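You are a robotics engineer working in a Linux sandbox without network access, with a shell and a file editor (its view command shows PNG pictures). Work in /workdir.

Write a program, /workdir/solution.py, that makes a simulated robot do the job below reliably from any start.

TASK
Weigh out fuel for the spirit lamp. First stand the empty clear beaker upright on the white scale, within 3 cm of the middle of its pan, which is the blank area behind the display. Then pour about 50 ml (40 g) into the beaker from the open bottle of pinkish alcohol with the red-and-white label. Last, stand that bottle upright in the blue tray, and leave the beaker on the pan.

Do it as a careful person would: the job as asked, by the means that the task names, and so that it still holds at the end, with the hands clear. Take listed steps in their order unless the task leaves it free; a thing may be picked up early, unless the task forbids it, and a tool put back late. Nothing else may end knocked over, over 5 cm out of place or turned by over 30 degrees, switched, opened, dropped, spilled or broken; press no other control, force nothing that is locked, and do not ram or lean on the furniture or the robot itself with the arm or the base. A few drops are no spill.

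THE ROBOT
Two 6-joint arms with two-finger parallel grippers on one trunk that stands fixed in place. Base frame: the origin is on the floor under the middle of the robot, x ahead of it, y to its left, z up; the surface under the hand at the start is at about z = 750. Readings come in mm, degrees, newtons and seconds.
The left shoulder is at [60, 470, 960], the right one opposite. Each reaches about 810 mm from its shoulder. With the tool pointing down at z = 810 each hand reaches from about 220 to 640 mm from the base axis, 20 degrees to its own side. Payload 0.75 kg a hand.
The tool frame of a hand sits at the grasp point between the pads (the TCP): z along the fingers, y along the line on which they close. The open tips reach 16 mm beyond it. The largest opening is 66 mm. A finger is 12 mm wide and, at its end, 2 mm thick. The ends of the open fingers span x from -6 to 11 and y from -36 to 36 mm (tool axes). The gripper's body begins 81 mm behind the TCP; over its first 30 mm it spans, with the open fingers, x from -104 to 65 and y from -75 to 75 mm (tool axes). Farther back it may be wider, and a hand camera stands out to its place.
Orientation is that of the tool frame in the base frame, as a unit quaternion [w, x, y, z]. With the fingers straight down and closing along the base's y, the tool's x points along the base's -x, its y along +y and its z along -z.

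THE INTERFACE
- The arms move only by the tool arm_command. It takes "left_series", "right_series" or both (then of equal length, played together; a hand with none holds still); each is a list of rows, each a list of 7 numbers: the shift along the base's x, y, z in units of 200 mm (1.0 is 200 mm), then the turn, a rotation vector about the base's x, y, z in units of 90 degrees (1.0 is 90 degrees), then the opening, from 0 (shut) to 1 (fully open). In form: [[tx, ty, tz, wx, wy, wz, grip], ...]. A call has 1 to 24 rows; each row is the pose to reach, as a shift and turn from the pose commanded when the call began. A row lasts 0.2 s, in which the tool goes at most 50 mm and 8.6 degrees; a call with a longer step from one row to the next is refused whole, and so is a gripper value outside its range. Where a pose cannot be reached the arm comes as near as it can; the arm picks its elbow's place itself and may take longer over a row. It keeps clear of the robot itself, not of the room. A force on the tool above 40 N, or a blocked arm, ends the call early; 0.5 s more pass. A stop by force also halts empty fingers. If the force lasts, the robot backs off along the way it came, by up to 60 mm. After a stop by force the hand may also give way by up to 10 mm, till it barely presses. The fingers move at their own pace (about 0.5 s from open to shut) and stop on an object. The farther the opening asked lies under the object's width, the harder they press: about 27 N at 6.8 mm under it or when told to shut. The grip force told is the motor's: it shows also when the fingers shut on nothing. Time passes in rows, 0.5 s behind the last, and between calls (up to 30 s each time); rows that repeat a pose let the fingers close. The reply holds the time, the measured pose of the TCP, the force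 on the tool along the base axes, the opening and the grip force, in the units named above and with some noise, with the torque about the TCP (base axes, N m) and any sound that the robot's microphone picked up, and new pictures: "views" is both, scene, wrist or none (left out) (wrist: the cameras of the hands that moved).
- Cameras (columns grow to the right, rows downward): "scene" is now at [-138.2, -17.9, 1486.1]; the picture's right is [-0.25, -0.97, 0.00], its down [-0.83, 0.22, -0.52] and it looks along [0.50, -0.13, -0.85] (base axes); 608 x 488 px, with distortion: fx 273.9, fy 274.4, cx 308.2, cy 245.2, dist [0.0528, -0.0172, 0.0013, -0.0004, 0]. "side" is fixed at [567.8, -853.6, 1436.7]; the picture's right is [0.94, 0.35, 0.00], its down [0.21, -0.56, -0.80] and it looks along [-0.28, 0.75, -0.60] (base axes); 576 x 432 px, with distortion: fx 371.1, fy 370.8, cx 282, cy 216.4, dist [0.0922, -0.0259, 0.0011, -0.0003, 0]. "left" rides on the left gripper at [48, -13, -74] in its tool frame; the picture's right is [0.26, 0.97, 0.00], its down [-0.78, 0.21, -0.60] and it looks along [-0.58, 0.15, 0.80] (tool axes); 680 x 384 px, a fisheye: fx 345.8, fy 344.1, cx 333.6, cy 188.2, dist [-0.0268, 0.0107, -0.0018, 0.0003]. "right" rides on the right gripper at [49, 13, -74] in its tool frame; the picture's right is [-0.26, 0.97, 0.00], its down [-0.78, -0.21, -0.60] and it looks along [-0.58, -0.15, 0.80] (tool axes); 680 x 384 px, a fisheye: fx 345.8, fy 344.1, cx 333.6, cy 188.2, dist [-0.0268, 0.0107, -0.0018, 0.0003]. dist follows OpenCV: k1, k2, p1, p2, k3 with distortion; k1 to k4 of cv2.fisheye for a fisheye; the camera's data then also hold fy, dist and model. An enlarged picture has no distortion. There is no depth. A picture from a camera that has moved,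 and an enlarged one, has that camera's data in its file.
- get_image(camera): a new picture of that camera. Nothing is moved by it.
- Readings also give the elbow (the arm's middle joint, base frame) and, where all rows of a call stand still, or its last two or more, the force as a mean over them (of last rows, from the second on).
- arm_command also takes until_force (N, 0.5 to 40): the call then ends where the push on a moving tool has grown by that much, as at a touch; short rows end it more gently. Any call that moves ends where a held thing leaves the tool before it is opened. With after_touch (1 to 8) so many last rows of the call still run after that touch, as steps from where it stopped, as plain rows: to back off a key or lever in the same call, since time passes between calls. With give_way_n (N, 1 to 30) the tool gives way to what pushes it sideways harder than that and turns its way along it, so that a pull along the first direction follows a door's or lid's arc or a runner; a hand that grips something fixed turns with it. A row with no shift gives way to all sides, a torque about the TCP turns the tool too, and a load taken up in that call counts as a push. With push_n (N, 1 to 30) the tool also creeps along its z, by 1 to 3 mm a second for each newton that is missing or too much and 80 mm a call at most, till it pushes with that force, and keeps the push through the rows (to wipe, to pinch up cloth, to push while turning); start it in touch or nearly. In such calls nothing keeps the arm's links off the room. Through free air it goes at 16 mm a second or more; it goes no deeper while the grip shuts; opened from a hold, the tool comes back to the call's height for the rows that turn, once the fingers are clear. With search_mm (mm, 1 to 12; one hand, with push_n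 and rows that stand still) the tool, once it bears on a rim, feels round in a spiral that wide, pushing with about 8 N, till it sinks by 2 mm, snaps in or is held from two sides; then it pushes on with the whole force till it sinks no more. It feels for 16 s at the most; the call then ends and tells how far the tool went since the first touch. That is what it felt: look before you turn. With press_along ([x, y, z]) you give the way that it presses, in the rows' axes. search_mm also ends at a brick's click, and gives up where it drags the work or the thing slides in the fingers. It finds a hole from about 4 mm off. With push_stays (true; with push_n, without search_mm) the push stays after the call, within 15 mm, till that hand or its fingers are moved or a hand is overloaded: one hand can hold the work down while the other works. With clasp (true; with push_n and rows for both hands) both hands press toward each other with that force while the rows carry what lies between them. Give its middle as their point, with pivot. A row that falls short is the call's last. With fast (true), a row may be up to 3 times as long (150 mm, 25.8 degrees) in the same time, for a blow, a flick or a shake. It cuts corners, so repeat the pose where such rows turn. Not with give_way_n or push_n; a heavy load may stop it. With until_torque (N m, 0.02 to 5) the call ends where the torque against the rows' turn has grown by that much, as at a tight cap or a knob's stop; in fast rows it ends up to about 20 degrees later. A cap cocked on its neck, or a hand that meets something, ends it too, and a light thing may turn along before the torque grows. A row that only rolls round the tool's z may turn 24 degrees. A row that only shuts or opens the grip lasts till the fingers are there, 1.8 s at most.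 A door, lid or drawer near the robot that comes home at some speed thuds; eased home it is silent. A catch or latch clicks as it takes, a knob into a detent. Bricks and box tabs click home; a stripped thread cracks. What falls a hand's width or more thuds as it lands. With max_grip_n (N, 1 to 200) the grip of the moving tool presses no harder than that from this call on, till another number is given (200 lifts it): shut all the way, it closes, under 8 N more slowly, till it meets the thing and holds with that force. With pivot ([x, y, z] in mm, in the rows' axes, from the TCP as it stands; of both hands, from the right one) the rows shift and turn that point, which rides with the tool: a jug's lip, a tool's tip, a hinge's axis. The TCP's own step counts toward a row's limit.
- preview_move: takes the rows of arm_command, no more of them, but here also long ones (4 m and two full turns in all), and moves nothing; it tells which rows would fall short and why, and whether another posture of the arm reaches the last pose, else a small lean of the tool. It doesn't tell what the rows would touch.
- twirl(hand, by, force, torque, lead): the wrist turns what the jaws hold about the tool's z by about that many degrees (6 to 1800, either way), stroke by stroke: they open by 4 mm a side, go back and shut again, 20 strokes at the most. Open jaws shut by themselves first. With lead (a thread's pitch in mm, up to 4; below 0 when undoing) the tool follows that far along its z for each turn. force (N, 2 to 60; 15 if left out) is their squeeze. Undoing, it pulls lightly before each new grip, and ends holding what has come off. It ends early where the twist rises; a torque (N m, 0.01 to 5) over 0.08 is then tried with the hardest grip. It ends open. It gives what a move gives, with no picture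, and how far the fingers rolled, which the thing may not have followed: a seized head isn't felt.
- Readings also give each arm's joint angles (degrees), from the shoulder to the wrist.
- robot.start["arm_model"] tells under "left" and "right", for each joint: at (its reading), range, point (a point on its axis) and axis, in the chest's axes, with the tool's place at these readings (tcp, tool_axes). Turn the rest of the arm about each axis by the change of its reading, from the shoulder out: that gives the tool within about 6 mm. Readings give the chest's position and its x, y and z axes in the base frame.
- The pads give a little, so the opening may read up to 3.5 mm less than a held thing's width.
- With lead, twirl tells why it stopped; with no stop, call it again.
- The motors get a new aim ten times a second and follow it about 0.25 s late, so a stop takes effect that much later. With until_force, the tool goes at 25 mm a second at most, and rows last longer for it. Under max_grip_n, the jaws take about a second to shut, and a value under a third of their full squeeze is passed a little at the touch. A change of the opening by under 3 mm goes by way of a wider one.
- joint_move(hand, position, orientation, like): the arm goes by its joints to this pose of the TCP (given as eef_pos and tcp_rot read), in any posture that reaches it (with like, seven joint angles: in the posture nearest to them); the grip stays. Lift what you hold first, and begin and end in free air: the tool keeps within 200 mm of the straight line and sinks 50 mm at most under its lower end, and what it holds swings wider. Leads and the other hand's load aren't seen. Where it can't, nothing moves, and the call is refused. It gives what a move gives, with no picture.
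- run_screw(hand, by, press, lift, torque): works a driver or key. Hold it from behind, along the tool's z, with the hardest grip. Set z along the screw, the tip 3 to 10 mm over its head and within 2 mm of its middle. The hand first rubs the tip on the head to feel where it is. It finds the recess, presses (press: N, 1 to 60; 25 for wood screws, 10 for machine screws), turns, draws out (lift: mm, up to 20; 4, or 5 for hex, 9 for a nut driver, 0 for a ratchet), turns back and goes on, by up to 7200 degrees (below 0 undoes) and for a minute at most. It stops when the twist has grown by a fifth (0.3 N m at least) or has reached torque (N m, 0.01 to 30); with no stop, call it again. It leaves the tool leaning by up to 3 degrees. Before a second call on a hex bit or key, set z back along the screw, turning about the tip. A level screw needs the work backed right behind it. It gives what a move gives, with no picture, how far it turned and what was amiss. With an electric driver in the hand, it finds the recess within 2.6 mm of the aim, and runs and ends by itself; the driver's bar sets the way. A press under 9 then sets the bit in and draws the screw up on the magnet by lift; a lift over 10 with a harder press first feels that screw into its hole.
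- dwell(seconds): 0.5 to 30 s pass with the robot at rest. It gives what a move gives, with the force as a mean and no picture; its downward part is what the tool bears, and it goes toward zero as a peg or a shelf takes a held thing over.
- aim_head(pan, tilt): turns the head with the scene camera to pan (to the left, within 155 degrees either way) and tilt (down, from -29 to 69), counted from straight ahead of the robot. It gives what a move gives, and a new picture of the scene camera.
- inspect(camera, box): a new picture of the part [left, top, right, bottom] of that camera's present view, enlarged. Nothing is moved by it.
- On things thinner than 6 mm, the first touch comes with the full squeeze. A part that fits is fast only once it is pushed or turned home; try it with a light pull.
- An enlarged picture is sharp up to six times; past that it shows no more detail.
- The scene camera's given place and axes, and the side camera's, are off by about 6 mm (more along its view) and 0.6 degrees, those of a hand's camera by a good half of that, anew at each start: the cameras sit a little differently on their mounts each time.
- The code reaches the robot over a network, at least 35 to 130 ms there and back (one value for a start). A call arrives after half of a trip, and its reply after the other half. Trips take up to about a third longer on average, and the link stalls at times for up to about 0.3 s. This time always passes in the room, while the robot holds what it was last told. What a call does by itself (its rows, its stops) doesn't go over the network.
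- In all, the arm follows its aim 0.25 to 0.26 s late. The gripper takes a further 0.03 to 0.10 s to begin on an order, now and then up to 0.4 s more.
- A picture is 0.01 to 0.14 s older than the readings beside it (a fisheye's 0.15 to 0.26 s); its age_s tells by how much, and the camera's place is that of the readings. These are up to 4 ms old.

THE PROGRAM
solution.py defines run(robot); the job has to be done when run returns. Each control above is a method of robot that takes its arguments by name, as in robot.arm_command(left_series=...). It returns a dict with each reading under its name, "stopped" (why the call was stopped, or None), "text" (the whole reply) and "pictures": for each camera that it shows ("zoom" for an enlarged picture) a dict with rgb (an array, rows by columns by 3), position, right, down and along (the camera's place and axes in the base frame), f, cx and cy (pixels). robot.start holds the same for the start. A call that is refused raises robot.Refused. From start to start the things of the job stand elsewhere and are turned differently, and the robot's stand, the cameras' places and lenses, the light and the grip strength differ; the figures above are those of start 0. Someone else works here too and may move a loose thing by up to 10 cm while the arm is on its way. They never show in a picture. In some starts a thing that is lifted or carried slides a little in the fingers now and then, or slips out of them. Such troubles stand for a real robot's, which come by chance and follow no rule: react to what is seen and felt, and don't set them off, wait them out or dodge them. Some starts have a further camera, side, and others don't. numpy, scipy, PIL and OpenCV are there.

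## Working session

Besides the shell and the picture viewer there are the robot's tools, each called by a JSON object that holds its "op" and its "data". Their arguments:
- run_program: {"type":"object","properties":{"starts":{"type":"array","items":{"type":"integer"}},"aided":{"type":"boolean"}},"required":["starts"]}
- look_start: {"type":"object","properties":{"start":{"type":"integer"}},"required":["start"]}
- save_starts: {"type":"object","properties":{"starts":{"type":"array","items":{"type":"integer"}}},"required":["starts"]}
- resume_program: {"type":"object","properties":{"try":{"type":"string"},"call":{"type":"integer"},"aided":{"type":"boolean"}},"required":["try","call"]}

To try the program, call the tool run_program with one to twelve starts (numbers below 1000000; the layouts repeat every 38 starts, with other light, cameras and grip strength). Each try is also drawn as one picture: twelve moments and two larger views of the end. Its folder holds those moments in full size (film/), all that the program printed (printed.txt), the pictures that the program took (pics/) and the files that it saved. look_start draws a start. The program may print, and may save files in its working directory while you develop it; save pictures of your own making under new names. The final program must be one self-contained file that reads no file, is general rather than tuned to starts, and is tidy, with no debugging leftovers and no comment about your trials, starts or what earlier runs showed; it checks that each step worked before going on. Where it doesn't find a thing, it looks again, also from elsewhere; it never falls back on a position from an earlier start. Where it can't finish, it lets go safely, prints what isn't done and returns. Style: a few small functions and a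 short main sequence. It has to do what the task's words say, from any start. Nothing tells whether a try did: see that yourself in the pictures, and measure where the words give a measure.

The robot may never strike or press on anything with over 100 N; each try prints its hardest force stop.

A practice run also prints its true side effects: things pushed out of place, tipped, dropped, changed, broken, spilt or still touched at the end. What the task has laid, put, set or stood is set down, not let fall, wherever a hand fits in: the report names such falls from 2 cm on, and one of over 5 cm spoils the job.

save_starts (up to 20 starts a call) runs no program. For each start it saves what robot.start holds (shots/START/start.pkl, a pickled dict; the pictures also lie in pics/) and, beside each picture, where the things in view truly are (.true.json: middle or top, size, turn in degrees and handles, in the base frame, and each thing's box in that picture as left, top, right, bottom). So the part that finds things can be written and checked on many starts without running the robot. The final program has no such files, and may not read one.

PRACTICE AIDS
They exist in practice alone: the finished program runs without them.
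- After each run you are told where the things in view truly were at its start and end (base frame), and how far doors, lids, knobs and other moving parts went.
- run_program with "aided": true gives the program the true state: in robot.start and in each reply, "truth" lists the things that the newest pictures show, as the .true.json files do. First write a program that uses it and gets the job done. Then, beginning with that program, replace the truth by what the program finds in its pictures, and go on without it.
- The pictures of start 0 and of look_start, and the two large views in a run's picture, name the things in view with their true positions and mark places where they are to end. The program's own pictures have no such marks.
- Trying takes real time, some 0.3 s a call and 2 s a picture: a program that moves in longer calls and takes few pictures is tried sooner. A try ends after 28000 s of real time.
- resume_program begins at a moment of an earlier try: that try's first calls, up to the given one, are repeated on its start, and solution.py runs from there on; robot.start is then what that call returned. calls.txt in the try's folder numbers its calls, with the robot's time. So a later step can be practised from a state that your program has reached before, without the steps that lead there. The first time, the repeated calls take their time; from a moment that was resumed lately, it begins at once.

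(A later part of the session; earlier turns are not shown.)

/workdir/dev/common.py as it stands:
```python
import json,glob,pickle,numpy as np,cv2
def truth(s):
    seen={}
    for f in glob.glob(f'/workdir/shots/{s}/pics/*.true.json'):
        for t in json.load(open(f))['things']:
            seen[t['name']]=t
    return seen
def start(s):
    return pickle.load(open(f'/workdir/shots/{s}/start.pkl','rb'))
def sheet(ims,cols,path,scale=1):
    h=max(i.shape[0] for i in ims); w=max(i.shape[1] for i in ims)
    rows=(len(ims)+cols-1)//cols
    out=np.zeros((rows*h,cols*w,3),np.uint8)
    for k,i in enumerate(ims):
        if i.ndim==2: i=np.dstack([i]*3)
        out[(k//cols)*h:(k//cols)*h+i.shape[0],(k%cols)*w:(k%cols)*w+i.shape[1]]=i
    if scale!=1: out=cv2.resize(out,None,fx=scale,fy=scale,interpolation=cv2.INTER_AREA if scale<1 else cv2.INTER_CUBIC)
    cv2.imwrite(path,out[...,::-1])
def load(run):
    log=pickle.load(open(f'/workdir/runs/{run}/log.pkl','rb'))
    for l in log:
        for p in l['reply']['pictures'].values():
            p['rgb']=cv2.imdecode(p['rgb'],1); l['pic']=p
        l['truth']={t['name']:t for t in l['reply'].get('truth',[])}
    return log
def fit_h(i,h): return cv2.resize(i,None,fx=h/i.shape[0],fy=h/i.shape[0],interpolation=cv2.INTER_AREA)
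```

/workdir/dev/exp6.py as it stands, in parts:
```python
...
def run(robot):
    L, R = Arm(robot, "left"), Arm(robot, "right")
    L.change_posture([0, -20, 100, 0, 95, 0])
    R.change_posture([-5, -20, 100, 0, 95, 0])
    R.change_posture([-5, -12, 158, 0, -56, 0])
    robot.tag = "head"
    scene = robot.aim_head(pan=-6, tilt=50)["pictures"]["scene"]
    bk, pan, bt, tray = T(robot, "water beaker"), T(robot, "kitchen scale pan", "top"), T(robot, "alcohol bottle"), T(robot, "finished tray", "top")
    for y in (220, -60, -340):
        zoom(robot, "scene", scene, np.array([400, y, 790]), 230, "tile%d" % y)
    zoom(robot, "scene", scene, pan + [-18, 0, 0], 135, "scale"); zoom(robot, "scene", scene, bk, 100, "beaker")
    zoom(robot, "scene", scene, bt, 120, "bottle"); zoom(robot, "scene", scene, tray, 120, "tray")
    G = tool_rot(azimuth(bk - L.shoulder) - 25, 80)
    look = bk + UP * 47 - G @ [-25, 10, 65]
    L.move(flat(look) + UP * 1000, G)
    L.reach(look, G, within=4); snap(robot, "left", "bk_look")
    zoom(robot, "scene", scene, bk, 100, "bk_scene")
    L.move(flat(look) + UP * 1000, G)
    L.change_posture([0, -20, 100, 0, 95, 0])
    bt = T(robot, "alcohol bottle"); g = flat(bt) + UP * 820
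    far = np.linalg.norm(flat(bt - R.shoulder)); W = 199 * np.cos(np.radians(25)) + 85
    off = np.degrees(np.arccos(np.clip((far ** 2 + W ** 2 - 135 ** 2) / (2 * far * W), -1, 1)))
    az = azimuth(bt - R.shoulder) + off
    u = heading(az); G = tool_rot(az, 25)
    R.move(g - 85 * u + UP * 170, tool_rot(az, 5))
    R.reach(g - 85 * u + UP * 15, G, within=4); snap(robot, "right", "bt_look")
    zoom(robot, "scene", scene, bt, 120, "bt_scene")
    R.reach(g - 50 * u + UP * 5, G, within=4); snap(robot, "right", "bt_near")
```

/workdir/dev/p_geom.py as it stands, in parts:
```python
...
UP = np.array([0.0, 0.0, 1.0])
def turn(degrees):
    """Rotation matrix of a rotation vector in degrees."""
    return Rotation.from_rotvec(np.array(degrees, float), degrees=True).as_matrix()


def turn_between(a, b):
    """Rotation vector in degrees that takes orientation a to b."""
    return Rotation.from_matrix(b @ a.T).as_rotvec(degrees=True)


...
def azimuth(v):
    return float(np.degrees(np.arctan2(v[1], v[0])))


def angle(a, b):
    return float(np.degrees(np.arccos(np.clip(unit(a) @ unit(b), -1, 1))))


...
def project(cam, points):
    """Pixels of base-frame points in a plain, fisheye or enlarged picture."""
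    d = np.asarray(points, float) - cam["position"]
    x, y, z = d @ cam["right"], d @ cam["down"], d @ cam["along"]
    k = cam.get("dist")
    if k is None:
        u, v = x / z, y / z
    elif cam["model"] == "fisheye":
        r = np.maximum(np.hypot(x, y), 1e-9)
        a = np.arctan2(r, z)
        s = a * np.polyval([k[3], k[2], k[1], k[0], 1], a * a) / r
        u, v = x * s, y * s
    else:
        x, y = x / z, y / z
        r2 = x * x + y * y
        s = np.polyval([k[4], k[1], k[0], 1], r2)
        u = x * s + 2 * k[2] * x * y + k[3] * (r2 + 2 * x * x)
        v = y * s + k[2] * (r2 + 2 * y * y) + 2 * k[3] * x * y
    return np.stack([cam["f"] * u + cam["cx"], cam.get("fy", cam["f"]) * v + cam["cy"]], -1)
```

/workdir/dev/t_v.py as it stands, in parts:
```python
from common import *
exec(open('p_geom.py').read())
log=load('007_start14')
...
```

```bash
cd /workdir/dev && cat > p_see.py <<'EOF'


def blur(image, sigma):
    return cv2.GaussianBlur(image, (0, 0), sigma)


def clues(picture):
    """Per pixel: the direction of lines and edges (two layers), and thin blue and thin red marks."""
    rgb = blur(picture["rgb"].astype("f4"), 0.8)
    tone = np.sqrt(rgb + 4)
    dy, dx = np.gradient(tone, axis=(0, 1))
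    xx, yy, xy = (blur((a * b).sum(-1), 1.0) for a, b in ((dx, dx), (dy, dy), (dx, dy)))
    level = 2 * blur(xx + yy, 3.0) + 3 * np.percentile(xx + yy, 35) + 1e-4
    r, g, b = np.moveaxis(rgb / (rgb.mean(-1, keepdims=True) + 15), -1, 0)
    marks = [np.clip((c - blur(c, 7)) / 0.2, -0.3, 1) for c in (b - (r + g) / 2, r - g)]
    return np.dstack([(xx - yy) / level, 2 * xy / level] + marks)


def round_outline(parts, eye):
    """Curves of a round thing whose x points to the camera; `eye` is the camera's (distance, height)."""
    s, curves, weights = np.linspace(0, 1, 17), [], []
    for kind, (h0, r0), (h1, r1), weight in parts:
        limb = np.arccos(np.clip((r0 + (r1 - r0) * (eye[1] - h0) / max(h1 - h0, 1)) / eye[0], -0.9, 0.9))
        spans = {"ring": [(-1.57, 1.57), (1.57, 4.71)], "front": [(-0.9 * limb, 0.9 * limb)], "sides": [(limb, limb), (-limb, -limb)]}
        for a0, a1 in spans[kind]:
            a, r = a0 + s * (a1 - a0), r0 + s * (r1 - r0)
            curves.append(np.c_[r * np.cos(a), r * np.sin(a), h0 + s * (h1 - h0)])
            weights.append(weight)
    return np.array(curves), np.array(weights)


def box_outline(parts):
    """The straight stretches of level rectangles."""
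    curves, weights = [], []
    for (x, y, z), (a, b), corner, weight in parts:
        for sign in (-1, 1):
            curves.append(np.linspace([x + sign * a, y - b + corner, z], [x + sign * a, y + b - corner, z], 17))
            curves.append(np.linspace([x - a + corner, y + sign * b, z], [x + a - corner, y + sign * b, z], 17))
            weights += [weight, weight]
    return np.array(curves), np.array(weights)


def match(picture, layers, shape, poses, frame):
    """How well a shape fits the picture at each pose: x, y, z and a turn away from `frame`."""
    rots = turn(poses[:, 3:]) @ frame
    if shape["round"]:
        eye = np.einsum("nji,nj->ni", rots, picture["position"] - poses[:, :3])
        rots = rots @ turn(UP * np.degrees(np.arctan2(eye[:, 1:2], eye[:, :1])))
        curves, weights = round_outline(shape["parts"], (np.hypot(eye[:, 0], eye[:, 1]).mean(), eye[:, 2].mean()))
    else:
        curves, weights = box_outline(shape["parts"])
    points = (curves.reshape(-1, 3) @ rots.transpose(0, 2, 1) + poses[:, None, :3]).reshape(len(poses), *curves.shape)
    pixels = project(picture, points).astype("f4")
    middles = ((pixels[:, :, 1:] + pixels[:, :, :-1]) / 2).reshape(len(poses), -1, 2)
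    seen = cv2.remap(layers, middles, None, cv2.INTER_LINEAR).reshape(len(poses), len(curves), -1, 4)
    tx, ty = np.moveaxis(np.diff(pixels, axis=2), -1, 0)
    seen[..., 1] = (seen[..., 0] * (ty * ty - tx * tx) - seen[..., 1] * 2 * tx * ty) / (tx * tx + ty * ty + 1e-6)
    return (seen[..., 1:].mean(2) * weights).sum((1, 2)) / weights.sum()


def fit(picture, shape, place, spread, frame=np.eye(3), tries=3):
    """Best (position, orientation, score) of a shape within about `spread` (mm, degrees) of a guess."""
    rng = np.random.default_rng(0)
    sharp = clues(picture)
    pixel = np.linalg.norm(place - picture["position"]) / picture["f"]
    spread, guess = np.array(spread, float), np.r_[place, 0, 0, 0]
    fine = np.minimum(spread, [5 * pixel] * 3 + [4] * 3)
    poses = guess + rng.uniform(-1, 1, (8000, 6)) * spread
    soft = blur(sharp, 3.0)
    scores = np.concatenate([match(picture, soft, shape, part, frame) for part in np.split(poses, 8)])
    results = []
    for _ in range(tries):
        best, cover = poses[np.argmax(scores)], np.diag(fine ** 2)
        scores[np.linalg.norm(poses[:, :3] - best[:3], axis=1) < 10 * pixel] = -1
        for layers in [soft] * 6 + [sharp] * 10:
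            cloud = rng.multivariate_normal(best, cover, 200) * (spread > 0) + best * (spread == 0)
            score = match(picture, layers, shape, cloud, frame)
            score -= (np.maximum(np.abs(cloud - guess) - spread, 0) ** 2).sum(1) * 0.01
            top = cloud[np.argsort(score)[-20:]]
            cover = 0.3 * cover + (top - best).T @ (top - best) / len(top)
            best = top.mean(0)
        results.append((best[:3], turn(best[3:]) @ frame, float(match(picture, sharp, shape, best[None], frame)[0])))
    return max(results, key=lambda result: result[2])


LINE, BLUE, RED = np.eye(3)
BEAKER = dict(round=True, parts=[("ring", (94.5, 35), (94.5, 35), 2 * LINE), ("ring", (1, 27), (1, 27), LINE),
                                 ("sides", (4, 27.7), (92, 35), LINE)])
BOTTLE = dict(round=True, parts=[("ring", (141, 14), (141, 14), BLUE + LINE / 2), ("front", (80, 28), (80, 28), 2 * RED + LINE),
                                 ("front", (22, 28), (22, 28), LINE), ("sides", (22, 28), (95, 28), LINE),
                                 ("sides", (108, 26), (130, 16), LINE / 2)])
SCALE = dict(round=False, parts=[((-18, 0, 0), (110, 85), 18, 2 * LINE), ((-100, 0, 0), (12, 30), 1, LINE)])
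TRAY = dict(round=False, parts=[((0, 0, 26), (79, 54), 10, 2 * LINE)])
EOF
cat > vis.py <<'EOF'
from common import *
import time,os
for f in ('p_geom.py','p_see.py'): exec(open('/workdir/dev/'+f).read())
np.set_printoptions(precision=1,suppress=True,linewidth=200)
def curves_of(pic,shape,pos,rot):
    if shape['round']:
        eye=rot.T@(pic['position']-pos); rot=rot@turn(UP*azimuth(eye)); c,w=round_outline(shape['parts'],(np.hypot(*eye[:2]),eye[2]))
    else: c,w=box_outline(shape['parts'])
    return project(pic,c@rot.T+pos)
def draw(pic,shape,pos,rot,text='',crop=None,k=1):
    im=cv2.resize(pic['rgb'],None,fx=k,fy=k,interpolation=cv2.INTER_CUBIC); uv=(curves_of(pic,shape,pos,rot)+.5)*k-.5
    for p in uv.reshape(-1,2): cv2.circle(im,(int(p[0]*16),int(p[1]*16)),12,(255,255,0),-1,cv2.LINE_AA,4)
    if crop:
        c=(uv.reshape(-1,2).min(0)+uv.reshape(-1,2).max(0))/2; im=cv2.getRectSubPix(im,crop,(float(c[0]),float(c[1])))
    cv2.putText(im,text,(2,14),0,.5,(0,255,255),1); return im
S8=[1,4,5,6,7,9,10,11,12,15]
_c={}
def log(r):
    if r not in _c: _c[r]=load(r)
    return _c[r]
def entries(r,tag): return [l for l in log(r) if 'pic' in l and l['tag']==tag]
def known(r,l):
    k={}
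    for e in log(r):
        k.update(e['truth'])
        if e is l: break
    return k
def place(k,what):
    return {'beaker':lambda:np.array(k['water beaker']['centre'])-UP*47.5,'bottle':lambda:np.array(k['alcohol bottle']['centre'])-UP*79,
     'scale':lambda:np.array(k['kitchen scale pan']['top']),'tray':lambda:np.array(k['finished tray']['top'])}[what]()
SH=dict(beaker=BEAKER,bottle=BOTTLE,scale=SCALE,tray=TRAY)
EOF
cat > t1.py <<'EOF'
from vis import *
ims=[]
for s in (1,5,10):
    r='008_start%d'%s
    for what,tag,spread in (('beaker','beaker',[25,25,0,0,0,0]),('bottle','bottle',[25,25,0,0,0,0]),('scale','scale',[25,25,0,0,0,3]),('tray','tray',[25,25,0,0,0,90]),('beaker','bk_look',[25,25,20,7,7,0]),('bottle','bt_near',[25,25,20,7,7,0])):
        l=entries(r,tag)[0]; p=place(known(r,l),what); t=time.time()
        pos,rot,sc=fit(l['pic'],SH[what],p,spread)
        print(s,tag,pos-p,turn_between(np.eye(3),rot),'%.2f %.1fs'%(sc,time.time()-t))
        if s!=1: ims.append(draw(l['pic'],SH[what],pos,rot,tag,(480,480),1.3 if what in('beaker',) else 1))
sheet(ims,4,'/workdir/pics/a.png')
EOF
python3 t1.py
```

```text
1 beaker [12.4  9.7  0. ] [0. 0. 0.] 0.54 0.3s
1 bottle [22.1  8.8  0. ] [0. 0. 0.] 0.40 0.3s
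1 scale [12.7 10.8  0. ] [0.  0.  0.7] 0.74 0.3s
1 tray [19.  15.2  0. ] [  0.    0.  -53.3] 0.79 0.2s
1 bk_look [-10.5   8.2   4.1] [-1.2  4.1  0. ] 0.73 0.3s
1 bt_near [  3.9 -10.4   4. ] [-3.2  7.4  0. ] 0.53 0.4s
5 beaker [4.8 2.4 0. ] [0. 0. 0.] 0.43 0.3s
5 bottle [5.1 2.4 0. ] [0. 0. 0.] 0.47 0.4s
5 scale [-0.6  3.1  0. ] [ 0.   0.  -0.3] 0.95 0.3s
5 tray [-2.1  3.8  0. ] [0.  0.  7.8] 0.78 0.2s
5 bk_look [-2.7  5.4 -0.6] [1.8 1.2 0. ] 0.67 0.3s
5 bt_near [-5.5  7.6  1.9] [-7.9  2.   0. ] 0.52 0.4s
10 beaker [ 3.6 -6.2  0. ] [0. 0. 0.] 0.36 0.3s
10 bottle [  1.7 -12.    0. ] [0. 0. 0.] 0.51 0.4s
10 scale [-3.7 -8.6  0. ] [ 0.   0.  -0.5] 0.76 0.3s
10 tray [ -1.  -10.4   0. ] [  0.    0.  -77.2] 0.84 0.2s
10 bk_look [-4.7 -9.3  3.9] [-2.4 -0.4  0. ] 0.70 0.3s
10 bt_near [ 9.   1.8 -0.3] [-7.1  4.3  0. ] 0.51 0.4s
```

View /workdir/pics/a.png

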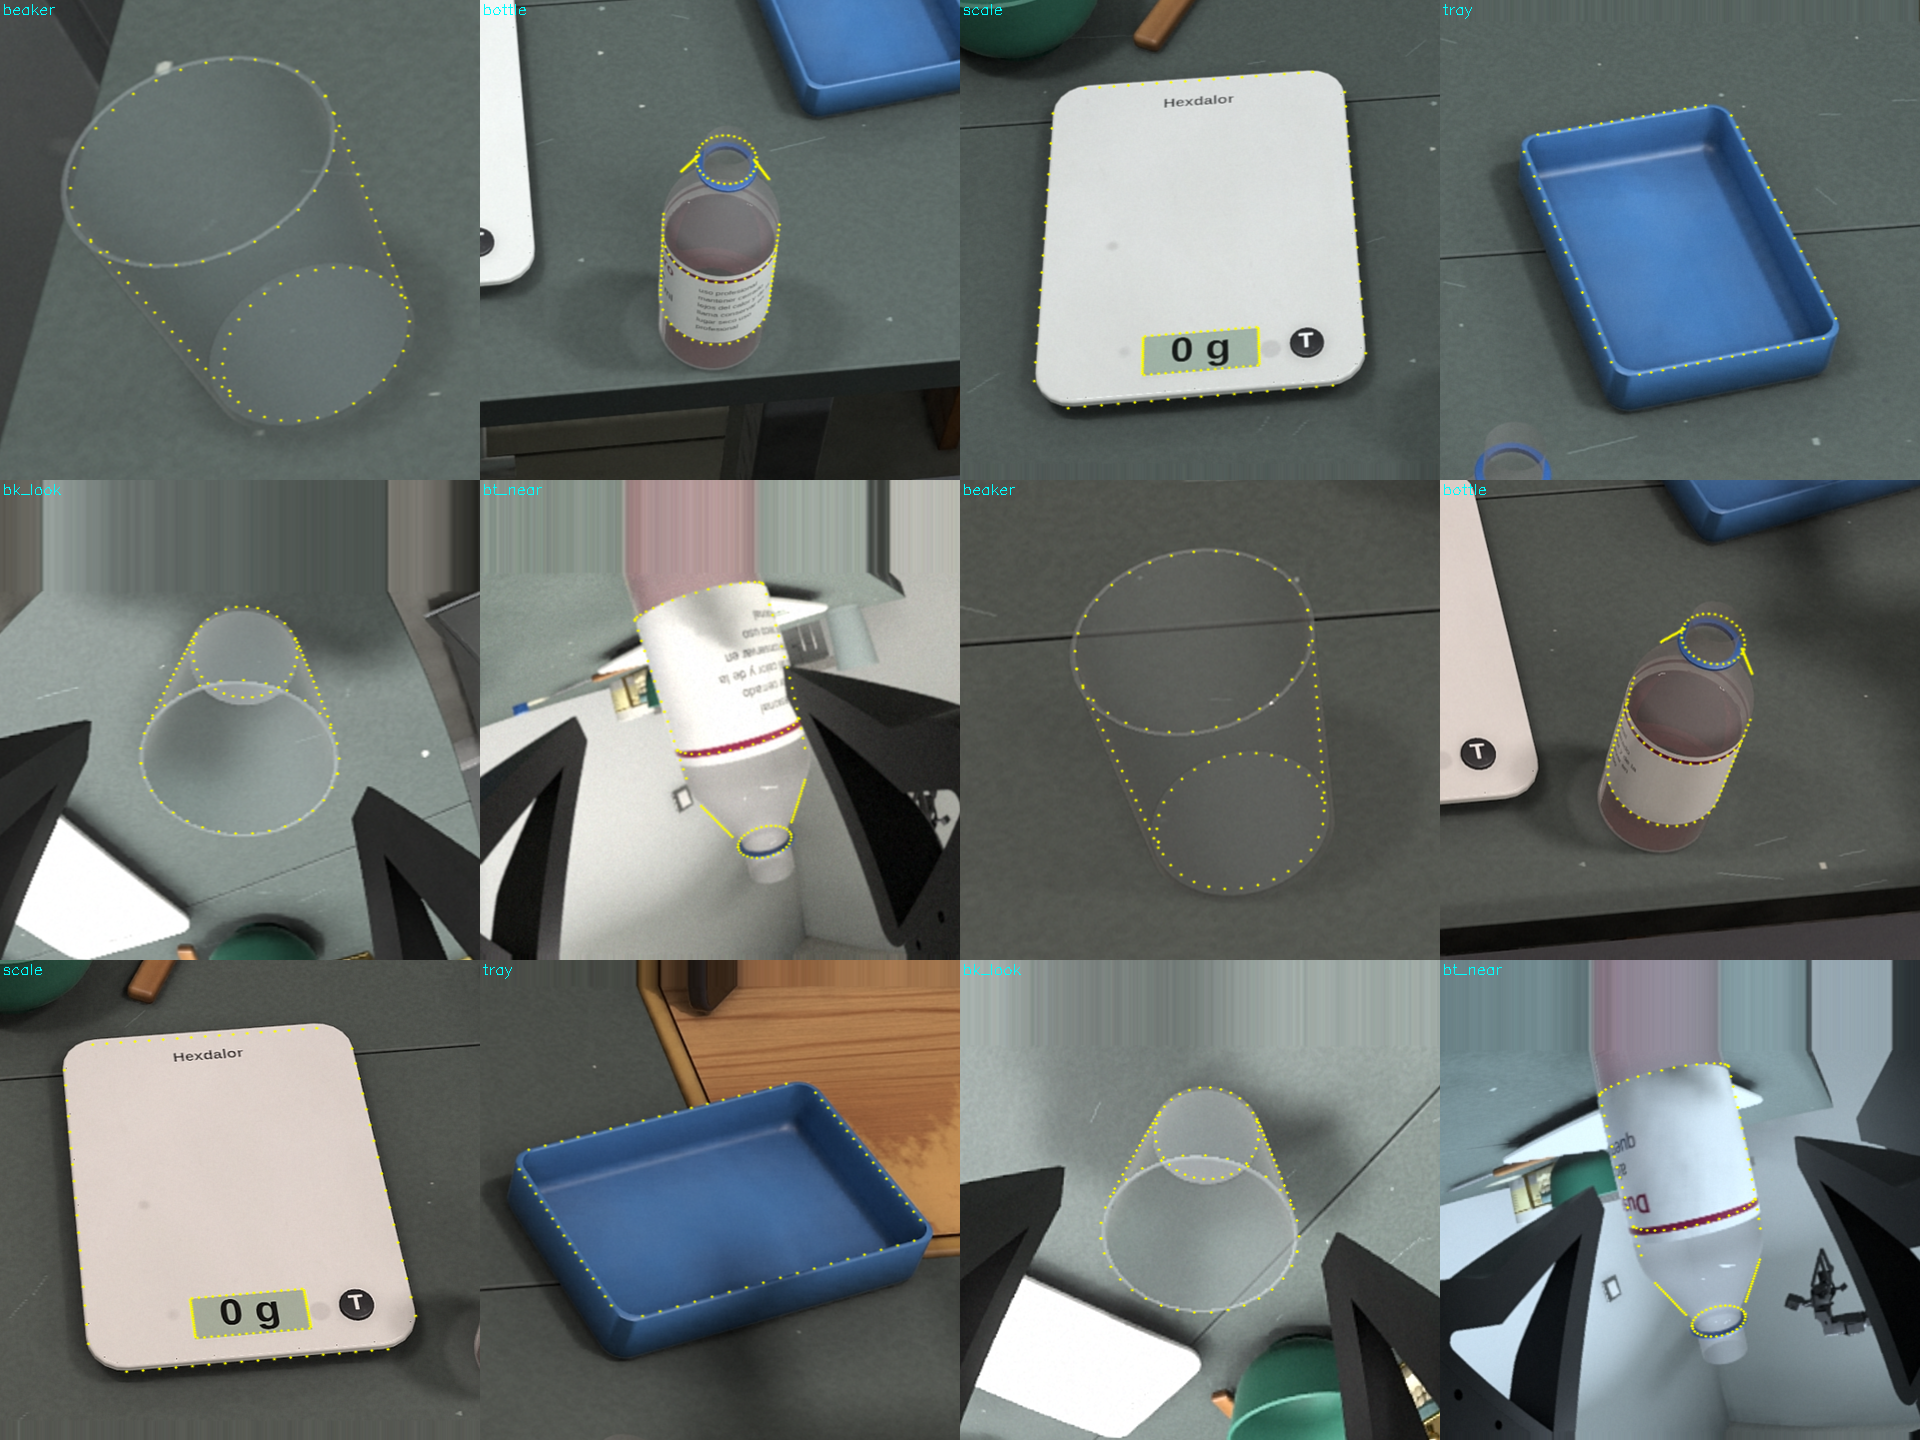

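```bash
cd /workdir/dev && cat > t2.py <<'EOF'
from vis import *
import sys
from scipy.optimize import minimize
what=sys.argv[1]
def mk(v):
    if what=='beaker': return dict(round=True,parts=[("ring",(v[0],v[1]),(v[0],v[1]),2*LINE),("ring",(v[2],v[3]),(v[2],v[3]),LINE),("sides",(4,v[4]),(92,v[5]),LINE)])
    if what=='bottle': return dict(round=True,parts=[("ring",(v[0],v[1]),(v[0],v[1]),BLUE+LINE/2),("front",(v[2],28),(v[2],28),2*RED+LINE),("front",(v[3],28),(v[3],28),LINE),("sides",(25,v[4]),(90,v[4]),LINE),("sides",(108,v[5]),(125,v[6]),LINE/2),("sides",(143,v[7]),(154,v[7]),LINE/2),("front",(v[8],28),(v[8],28),LINE/2)])
    if what=='scale': return dict(round=False,parts=[((v[0],0,0),(v[1],v[2]),18,2*LINE),((-100,0,0),(v[3],v[4]),1,LINE)])
    if what=='tray': return dict(round=False,parts=[((0,0,26),(v[0],v[1]),10,2*LINE)])
v=np.array(dict(beaker=[94.5,35.3,2,28.5,29,35.5],bottle=[137,14,80,22,28,26,18,11.5,85],scale=[-17,109,84.5,12,30],tray=[80,55])[what],float)
tags=dict(beaker=['beaker','bk_look'],bottle=['bottle','bt_look','bt_near'],scale=['scale'],tray=['tray'])[what]
data=[]
for s in S8:
    r='008_start%d'%s
    for t in tags:
        if s==12 and t!='bottle' and what=='bottle': continue
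        l=entries(r,t)[0]; c=clues(l['pic']); data.append((s,t,l['pic'],place(known(r,l),what),blur(c,0.8)))
for it in range(5):
    fits=[]
    for s,t,pic,p,c in data:
        sp=[25,25,20,10,10,0] if t[:3] in('bk_','bt_') else [30,30,25,0,0,dict(scale=3,tray=90).get(what,0)]
        fits.append(fit(pic,mk(v),p,sp,tries=2))
    def cost(v): return -np.mean([match(d[2],d[4],mk(v),np.r_[f[0],0,0,0][None],f[1])[0] for d,f in zip(data,fits)])
    v=minimize(cost,v,method='Powell',bounds=[(x-3,x+3) for x in v],options=dict(xtol=.05,ftol=1e-4,maxiter=3)).x
    print(v,'score %.3f'%np.mean([f[2] for f in fits]),'dz',[round(np.mean([f[0][2]-d[3][2] for d,f in zip(data,fits) if d[1]==t]),1) for t in tags])
for d,f in zip(data,fits): print(d[0],d[1],f[0]-d[3],turn_between(np.eye(3),f[1]),'%.2f'%f[2])
EOF
(python3 t2.py scale > o1; python3 t2.py bottle > o2) & (python3 t2.py beaker > o3; python3 t2.py tray > o4); wait; cat o1 o3 o2 o4
```

```text
[-16.7 109.8  84.2  11.9  29.8] score 0.952 dz [np.float64(5.6)]
[-16.7 109.9  84.1  11.9  29.8] score 1.107 dz [np.float64(6.5)]
[-16.7 109.9  84.1  11.9  29.8] score 1.111 dz [np.float64(6.7)]
[-16.8 109.8  84.1  11.9  29.8] score 1.111 dz [np.float64(6.7)]
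[-16.8 109.8  84.1  11.9  29.8] score 1.111 dz [np.float64(6.8)]
1 scale [ 9.3 11.4  4.5] [0.  0.  0.6] 1.03
4 scale [ 3.9 -0.5  0.9] [ 0.   0.  -0.2] 1.16
5 scale [-5.7  2.3  6.3] [ 0.   0.  -0.4] 1.12
6 scale [-6.2 -0.9  7.8] [0.  0.  0.7] 1.16
7 scale [-11.7  -3.6   3.9] [ 0.   0.  -0.4] 1.12
9 scale [-1.4 12.8  0.8] [0.  0.  0.2] 1.10
10 scale [-12.3  -6.6  13.4] [ 0.   0.  -0.5] 1.16
11 scale [ 2.7  1.  -3.5] [0.  0.  0.1] 1.14
12 scale [-9.9  7.9 12.8] [0.  0.  0.4] 1.15
15 scale [ 1.9  1.8 21.3] [ 0.   0.  -0.6] 0.99
[94.4 35.4  2.1 28.3 29.6 35. ] score 0.748 dz [np.float64(9.7), np.float64(1.1)]
[94.3 35.4  2.2 28.2 29.6 35. ] score 0.779 dz [np.float64(10.5), np.float64(1.0)]
[94.3 35.4  2.3 28.2 29.5 35. ] score 0.782 dz [np.float64(11.0), np.float64(1.0)]
[94.2 35.4  2.3 28.2 29.5 35. ] score 0.783 dz [np.float64(11.3), np.float64(1.0)]
[94.2 35.4  2.3 28.2 29.5 35. ] score 0.784 dz [np.float64(11.5), np.float64(1.1)]
1 beaker [9.9 8.3 4.5] [0. 0. 0.] 0.78
1 bk_look [-9.1  5.9  2.2] [-1.9  3.8  0. ] 0.82
4 beaker [ 4.4 -3.1  4.3] [0. 0. 0.] 0.71
4 bk_look [-4.7 -4.7  7.6] [-2.3  1.   0. ] 0.66
5 beaker [-3.3 -1.1 11.1] [0. 0. 0.] 0.77
5 bk_look [ 0.1  2.6 -2.9] [0.6 0.8 0. ] 0.73
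6 beaker [-10.9  -3.7  12.1] [0. 0. 0.] 0.79
6 bk_look [ 5.  -1.7 -1.7] [ 1.2 -1.8  0. ] 0.75
7 beaker [-14.1  -6.5  11.9] [0. 0. 0.] 0.86
7 bk_look [2.2 1.  3.6] [-0.8 -2.3  0. ] 0.79
9 beaker [-4.4  9.2  8.5] [0. 0. 0.] 0.68
9 bk_look [ 0.3 -6.9 -2. ] [-1.3  1.8  0. ] 0.75
10 beaker [-11.3  -9.5  18. ] [0. 0. 0.] 0.83
10 bk_look [ -3.6 -11.4   2.3] [-2.9 -0.5  0. ] 0.81
11 beaker [ 1.  -2.8  2.2] [0. 0. 0.] 0.87
11 bk_look [-1.3  9.  -0.1] [ 1.2 -0.3  0. ] 0.83
12 beaker [-12.1   3.9  17.2] [0. 0. 0.] 0.84
12 bk_look [1.9 0.3 0.7] [ 0.7 -0.6  0. ] 0.76
15 beaker [ 1.7 -0.5 25.4] [0. 0. 0.] 0.89
15 bk_look [-1.3  1.3  1. ] [-0.8  1.3  0. ] 0.75
[136.8  13.6  80.   22.   28.9  23.7  15.8  11.6  85. ] score 0.531 dz [np.float64(-10.6), np.float64(3.1), np.float64(5.2)]
[136.5  13.5  79.9  22.2  29.   23.6  15.6  11.5  84.9] score 0.626 dz [np.float64(-6.4), np.float64(3.2), np.float64(5.2)]
[136.3  13.5  79.9  22.2  29.   23.6  15.4  11.5  84.8] score 0.634 dz [np.float64(-7.4), np.float64(3.3), np.float64(5.3)]
[136.1  13.4  79.8  22.1  29.   23.5  15.2  11.5  84.7] score 0.636 dz [np.float64(-7.2), np.float64(3.4), np.float64(5.4)]
[135.9  13.4  79.7  22.1  29.   23.4  15.1  11.5  84.6] score 0.638 dz [np.float64(-7.0), np.float64(3.4), np.float64(5.4)]
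1 bottle [ 30.5   2.4 -11.3] [0. 0. 0.] 0.69
1 bt_look [ 9.3 -6.6  6.7] [-0.7  3.9  0. ] 0.62
1 bt_near [ 6.1 -8.2  5. ] [-1.2  4.2  0. ] 0.62
4 bottle [ 18.1  -4.1 -13.7] [0. 0. 0.] 0.66
4 bt_look [-14.2  11.6  19.5] [-0.4  1.4  0. ] 0.52
4 bt_near [-14.   11.2  19.5] [-0.5  1.4  0. ] 0.51
5 bottle [10.3  1.5 -8.2] [0. 0. 0.] 0.66
5 bt_look [-7.6 10.3  1.8] [-5.1 -0.1  0. ] 0.66
5 bt_near [-4.7  9.6  2.8] [-5.  -0.1  0. ] 0.63
6 bottle [12.6 -4.9 -5.5] [0. 0. 0.] 0.73
6 bt_look [-26.4  25.8   2.2] [-0.   0.2  0. ] 0.39
6 bt_near [-26.3  25.6   4.2] [0.1 1.9 0. ] 0.48
7 bottle [ 1.9 -9.1 -5.8] [0. 0. 0.] 0.77
7 bt_look [ -0.4   8.6 -17.9] [-3.2  6.7  0. ] 0.55
7 bt_near [  3.6  12.8 -10.8] [-3.1  6.4  0. ] 0.61
9 bottle [ 14.7   4.5 -12.3] [0. 0. 0.] 0.79
9 bt_look [-0.6  9.  -0.7] [-4.   3.1  0. ] 0.67
9 bt_near [ 3.4 12.7  4. ] [-3.5  2.4  0. ] 0.63
10 bottle [  1.8 -11.3   0.4] [0. 0. 0.] 0.73
10 bt_look [10.8  1.4 -1.1] [-3.5  2.2  0. ] 0.67
10 bt_near [11.6  4.4  0.9] [-3.2  1.9  0. ] 0.67
11 bottle [ 21.8  -6.3 -18.3] [0. 0. 0.] 0.75
11 bt_look [-9.  22.5 14.1] [-3.2 -0.5  0. ] 0.56
11 bt_near [-5.5 23.3 15.1] [-3.  -0.8  0. ] 0.54
12 bottle [ 9.  -1.  -2.2] [0. 0. 0.] 0.76
15 bottle [13.8 -1.5  7.4] [0. 0. 0.] 0.71
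15 bt_look [-10.4   9.8   6.5] [-2.3  2.1  0. ] 0.64
15 bt_near [-8.8  9.1  8.1] [-2.3  2.1  0. ] 0.64
[80. 55.] score 0.850 dz [np.float64(-7.6)]
[80.  54.8] score 0.856 dz [np.float64(-7.5)]
[80.  54.8] score 0.866 dz [np.float64(-6.5)]
[80.  54.7] score 0.867 dz [np.float64(-6.1)]
[80.  54.7] score 0.867 dz [np.float64(-5.8)]
1 tray [ 31.2   8.  -13.2] [  0.    0.  -53.3] 0.86
4 tray [ 21.2  -4.9 -17.5] [  0.    0.  -80.3] 0.92
5 tray [ 2.9  2.2 -5.5] [0.  0.  7.8] 0.85
6 tray [3.7 1.4 3.2] [ 0.   0.  81.2] 0.88
7 tray [  9.9 -14.  -19.6] [ 0.   0.  -1.7] 0.85
9 tray [  8.6  10.2 -10.3] [ 0.   0.  -8.7] 0.82
10 tray [-5.3 -9.8  4. ] [  0.    0.  -77.3] 0.87
11 tray [ 10.4   0.2 -10.5] [ 0.   0.  66.5] 0.87
12 tray [1.2 6.9 3.7] [  0.    0.  -75.3] 0.85
15 tray [13.7 -3.4  7.2] [  0.    0.  -47.1] 0.91
```

```bash
cd /workdir/dev && python3 - <<'EOF'
s=open('p_see.py').read()
s=s[:s.index('LINE, BLUE')]+'''LINE, BLUE, RED = np.eye(3)
BEAKER = dict(round=True, parts=[
    ("ring", (95, 35.8), (95, 35.8), 2 * LINE), ("ring", (2, 28.5), (2, 28.5), LINE), ("sides", (4, 30), (92, 35.5), LINE)])
BOTTLE = dict(round=True, parts=[
    ("ring", (140.5, 13.3), (140.5, 13.3), BLUE + LINE / 2), ("front", (85, 28), (85, 28), 2 * RED + LINE),
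    ("front", (28, 28), (28, 28), LINE), ("sides", (30, 28.6), (95, 28.6), LINE),
    ("sides", (113, 23.2), (130, 15), LINE / 2), ("sides", (147, 11.4), (157, 11.4), LINE / 2)])
SCALE = dict(round=False, parts=[((-19, 0, 0), (110.8, 84.9), 18, 2 * LINE), ((-103, 0, 0), (12, 30), 1, LINE)])
TRAY = dict(round=False, parts=[((0, 0, 26), (79.4, 54.3), 10, 2 * LINE)])
'''
open('p_see.py','w').write(s)
EOF
cat > t1.py <<'EOF'
from vis import *
ims=[]
for s in S8:
    r='008_start%d'%s
    for what,tag,spread in (('bottle','bt_look',[45,45,30,8,8,0]),('bottle','bt_near',[45,45,30,8,8,0])):
        l=entries(r,tag)[0]; p=place(known(r,l),what); t=time.time()
        pos,rot,sc=fit(l['pic'],SH[what],p,spread)
        print(s,tag,pos+rot[:,2]*75-p-UP*75,turn_between(np.eye(3),rot),'%.2f %.1fs'%(sc,time.time()-t))
        if s in(6,7,11,12): ims.append(draw(l['pic'],SH[what],pos,rot,tag+str(s)))
sheet(ims,4,'/workdir/pics/a.png',.7)
EOF
python3 t1.py; grep  "arm_command.*right" ../runs/008_start6/trace.txt | cut -c1-210
```

```text
1 bt_look [11.9 -7.   1.1] [0.4 2.1 0. ] 0.61 0.4s
1 bt_near [10.  -7.6 -0.7] [-1.  4.  0.] 0.61 0.4s
4 bt_look [-12.5  11.5  13.9] [2.2 1.  0. ] 0.53 0.3s
4 bt_near [-12.4  11.6  14. ] [2.3 0.9 0. ] 0.52 0.4s
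5 bt_look [-8.8 15.  -3.8] [-4.9 -0.1  0. ] 0.65 0.4s
5 bt_near [-5.6 14.4 -2.8] [-4.8 -0.2  0. ] 0.63 0.3s
6 bt_look [-31.8  19.9  -4.1] [-2.   4.3  0. ] 0.53 0.3s
6 bt_near [-27.9  19.9  -4.1] [-0.2  2.9  0. ] 0.54 0.3s
7 bt_look [  6.4  10.9 -24.1] [-1.3  5.   0. ] 0.56 0.4s
7 bt_near [ 10.4  15.4 -17.3] [-1.2  4.7  0. ] 0.61 0.4s
9 bt_look [ 1.8 12.3 -6.2] [-3.8  3.   0. ] 0.68 0.3s
9 bt_near [ 5.  15.7 -1.6] [-3.5  2.3  0. ] 0.63 0.3s
10 bt_look [13.3  5.3 -6.8] [-1.1  0.8  0. ] 0.67 0.3s
10 bt_near [13.   6.9 -4.6] [-3.   1.9  0. ] 0.67 0.3s
11 bt_look [-9.4 26.3  8.5] [-1.2 -2.4  0. ] 0.55 0.4s
11 bt_near [-5.7 27.2  9.6] [-1.3 -2.8  0. ] 0.55 0.3s
12 bt_look [23.6 -8.5 -5.2] [ 1.9 -6.6  0. ] 0.59 0.3s
12 bt_near [23.4 -8.6 -5.1] [ 1.9 -6.5  0. ] 0.57 0.4s
15 bt_look [-7.9 12.3  0.9] [-0.1  0.8  0. ] 0.63 0.4s
15 bt_near [-7.  10.5  2.6] [-2.2  1.9  0. ] 0.63 0.4s
#18 19.8 arm_command [follow/send] right [283.2, -256.4, 993.4] gap 66.0 F [-10.6, -4.6, 4.4] q [26.4, -19.1, 0.0, 166.8, -33.2, -57.2, 16.9] TRUE [334.0, -189.0, 829.0] tilt 0 foot 750.0 
#19 21.6 arm_command [move/follow] right [284.4, -258.5, 836.5] gap 66.0 F [-3.0, -4.0, 11.6] q [29.4, 21.2, 0.0, 164.6, -23.2, -70.6, -2.7] TRUE [334.0, -189.0, 829.0] tilt 0 foot 750.0 
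#22 22.7 arm_command [move/follow] right [305.7, -230.0, 821.6] gap 66.0 F [-4.6, -4.9, 7.0] q [34.4, 24.7, 0.0, 157.5, -18.8, -66.6, -0.9] TRUE [334.0, -189.0, 829.0] tilt 0 foot 750.0 
```

View /workdir/pics/a.png

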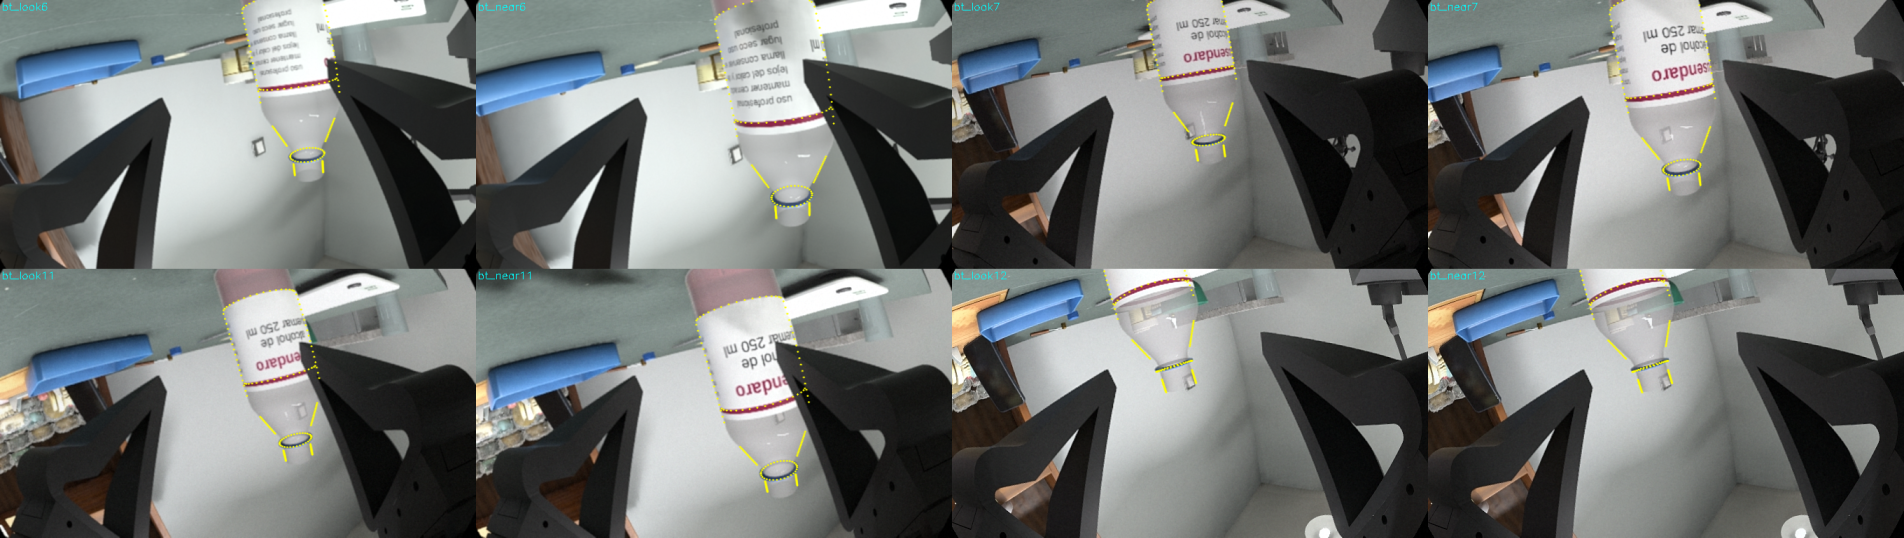

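```bash
cd /workdir/dev && cat > t3.py <<'EOF'
from vis import *
ims=[]
def pose(r,l,side):
    for e in log(r):
        if side+'_eef_pos' in e['reply']: last=e['reply']
        if e is l: break
    w,x,y,z=last[side+'_tcp_rot']; return np.array(last[side+'_eef_pos']),Rotation.from_quat([x,y,z,w]).as_matrix()
for r in ('007_start2','007_start14'):
    l=entries(r,'scale')[0]; p=place(known(r,l),'scale'); pos,rot,sc=fit(l['pic'],SCALE,p,[30,30,30,0,0,3])
    ray=pos-l['pic']['position']; shift=ray*(768-pos[2])/ray[2]; off=pos+shift-p; print('shift',shift,'off',off)
    fix=lambda pic:dict(pic,position=pic['position']+shift)
    for what,side,tags in (('beaker','left',('bk_look','bk_near','bk_held','bk_over')),('bottle','right',('bt_near','bt_grip','bt_held','t75'))):
        for tag in tags:
            l=[e for e in entries(r,tag) if e['args'].get('camera')==side][0]; p=place(known(r,l),what); P,G=pose(r,l,side)
            if tag in('bk_look','bk_near','bt_near'): pos,rot,sc=fit(l['pic'],SH[what],p,[30,30,25,8,8,0]); d=pos-p
            elif tag=='t75': pos,rot,sc=fit(l['pic'],SH[what],P+G@held[0],[12,12,12,8,8,8],G@held[1]); d=0*p
            else: pos,rot,sc=fit(l['pic'],SH[what],p,[25,25,25,10,10,0]); d=pos-p
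            held=G.T@(pos-P),G.T@rot
            print(tag,d,'in tool',held[0]+held[1][:,2]*(95 if side=='left' else 70),np.round(held[1][:,2]*57.3,1),'%.2f'%sc)
            if tag in ('bk_near','bk_held','bt_held','t75'): ims.append(fit_h(draw(l['pic'],SH[what],pos,rot,tag),270))
    for tag in ('t0','t75','overtray'):
        l=entries(r,tag)[0]; P,G=pose(r,l,'right'); c=np.array(known(r,l)['alcohol bottle']['centre'])
        pos,rot,sc=fit(fix(l['pic']),BOTTLE,P+G@held[0],[30,30,30,7,7,7],G@held[1])
        ax=(G@held[1])[:,2]
        print(tag,'fit ring - true',pos+rot[:,2]*140-c-ax*61-off,'read - true',P+G@held[0]+ax*79-c,'tilt fit/read/true %.1f %.1f'%(angle(rot[:,2],UP),angle(ax,UP)),known(r,l)['alcohol bottle']['tilt'],'%.2f'%sc)
        ims.append(fit_h(draw(fix(l['pic']),BOTTLE,pos,rot,tag),380))
    for tag,what in (('placed','beaker'),('over','beaker'),('t0','beaker'),('endscale','beaker'),('end','bottle'),('over','scale'),('pour','scale')):
        l=entries(r,tag)[0]; p=place(known(r,l),what)
        pos,rot,sc=fit(fix(l['pic']),SH[what],p,[50,50,4,0,0,0]); print(tag,what,pos-p-off,'%.2f'%sc)
        if tag=='placed': ims.append(fit_h(draw(fix(l['pic']),SH[what],pos,rot,tag),380))
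sheet(ims,4,'/workdir/pics/a.png',1)
EOF
python3 t3.py
```

```text
shift [ 4.6 -1.  -6.1] off [6.  4.1 0. ]
bk_look [ -9.4 -17.7  -1. ] in tool [-18.3 -12.   73.2] [-30.9   4.6 -48.1] 0.29
bk_near [-14.   -3.6   2.9] in tool [-12.1  22.7  43.9] [-39.3   5.5 -41.4] 0.30
bk_held [-5.1 -9.6 -3.3] in tool [-5.9 27.8 -9.8] [-32.9   1.5 -46.9] 0.48
bk_over [-1.  -4.6 -5.7] in tool [-6.1 28.5 -9.2] [-32.9   2.4 -46.9] 0.46
bt_near [  1.6 -12.7  -3.1] in tool [-4.  -3.8 34.7] [-53.6   0.2 -20.2] 0.56
bt_grip [  2.  -13.   -1.5] in tool [ 0.   1.2 -0.8] [-53.3   3.  -20.9] 0.43
bt_held [  4.1 -14.4  -0. ] in tool [-0.4  1.1 -0.7] [-53.3   3.5 -20.8] 0.46
t75 [ 0. -0.  0.] in tool [ 2.6  1.  -1.6] [-53.3   1.9 -20.9] 0.44
t0 fit ring - true [ 0.8 -5.9 -3.9] read - true [ 4.1 -6.1 -1.8] tilt fit/read/true 4.5 6.9 5 0.54
t75 fit ring - true [ 11.2  -9.6 -14.5] read - true [ 5.7 -7.  -3.4] tilt fit/read/true 73.9 74.4 74 0.35
overtray fit ring - true [-24.4   5.5  15. ] read - true [ 2.5 -5.5 -2.8] tilt fit/read/true 2.4 4.9 3 0.44
placed beaker [-4.3 -0.1  4.1] 0.71
over beaker [-21.1   8.   -4. ] 0.19
t0 beaker [-4.   0.3  4.1] 0.68
endscale beaker [-2.  -0.8  1.9] 0.64
end bottle [ 4.7 -3.1 -4.4] 0.74
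over scale [ 0.5 -0.1 -1.5] 0.91
pour scale [-0.1  0.2 -0.2] 0.88
shift [-4.7 -0.9  6.3] off [-5.5 -3.8  0. ]
bk_look [-9.3  5.2  5.1] in tool [ 0.5 -1.8 63.4] [-14.6   6.9 -55. ] 0.71
bk_near [-7.5  8.6  7.1] in tool [ 7.6 33.4 31.9] [-15.1   6.2 -54.9] 0.61
bk_held [-2.6 11.   5.6] in tool [  4.   33.5 -18.7] [-15.4   2.4 -55.1] 0.50
bk_over [-2.5 14.3  5.4] in tool [  3.8  32.7 -19.3] [-15.3   2.2 -55.2] 0.62
bt_near [-0.6  4.1 -1.5] in tool [-15.8   4.8  35.8] [-52.6   2.2 -22.7] 0.66
bt_grip [-2.7 -0.2  0.9] in tool [-2.9 -0.3  0.2] [-53.5   0.6 -20.4] 0.44
bt_held [-2.6  2.6  0.7] in tool [-0.9 -0.2 -2.6] [-52.9  -0.5 -22. ] 0.42
t75 [0. 0. 0.] in tool [ 0.3 -1.1 -2.7] [-52.2   0.3 -23.6] 0.38
t0 fit ring - true [-0.8 -2.3  2.3] read - true [-0.8  7.5  0.9] tilt fit/read/true 1.7 1.7 2 0.36
t75 fit ring - true [ 6.   1.2 -3.3] read - true [-4.9  9.5 -3.1] tilt fit/read/true 70.7 71.9 70 0.38
overtray fit ring - true [ 1.2 -2.8  0.3] read - true [ 5.6 10.   3.5] tilt fit/read/true 3.8 1.0 3 0.28
placed beaker [-3.1 -0.3  4.3] 0.76
over beaker [-3.6 -0.1  4.1] 0.26
t0 beaker [-3.1 -0.3  4.4] 0.69
endscale beaker [-3.2 -0.3  4.5] 0.66
end bottle [ 9.   0.7 -4.2] 0.82
over scale [-0.6 -0.4  1.1] 0.93
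pour scale [ 0.3 -0.2 -0.3] 0.80
```

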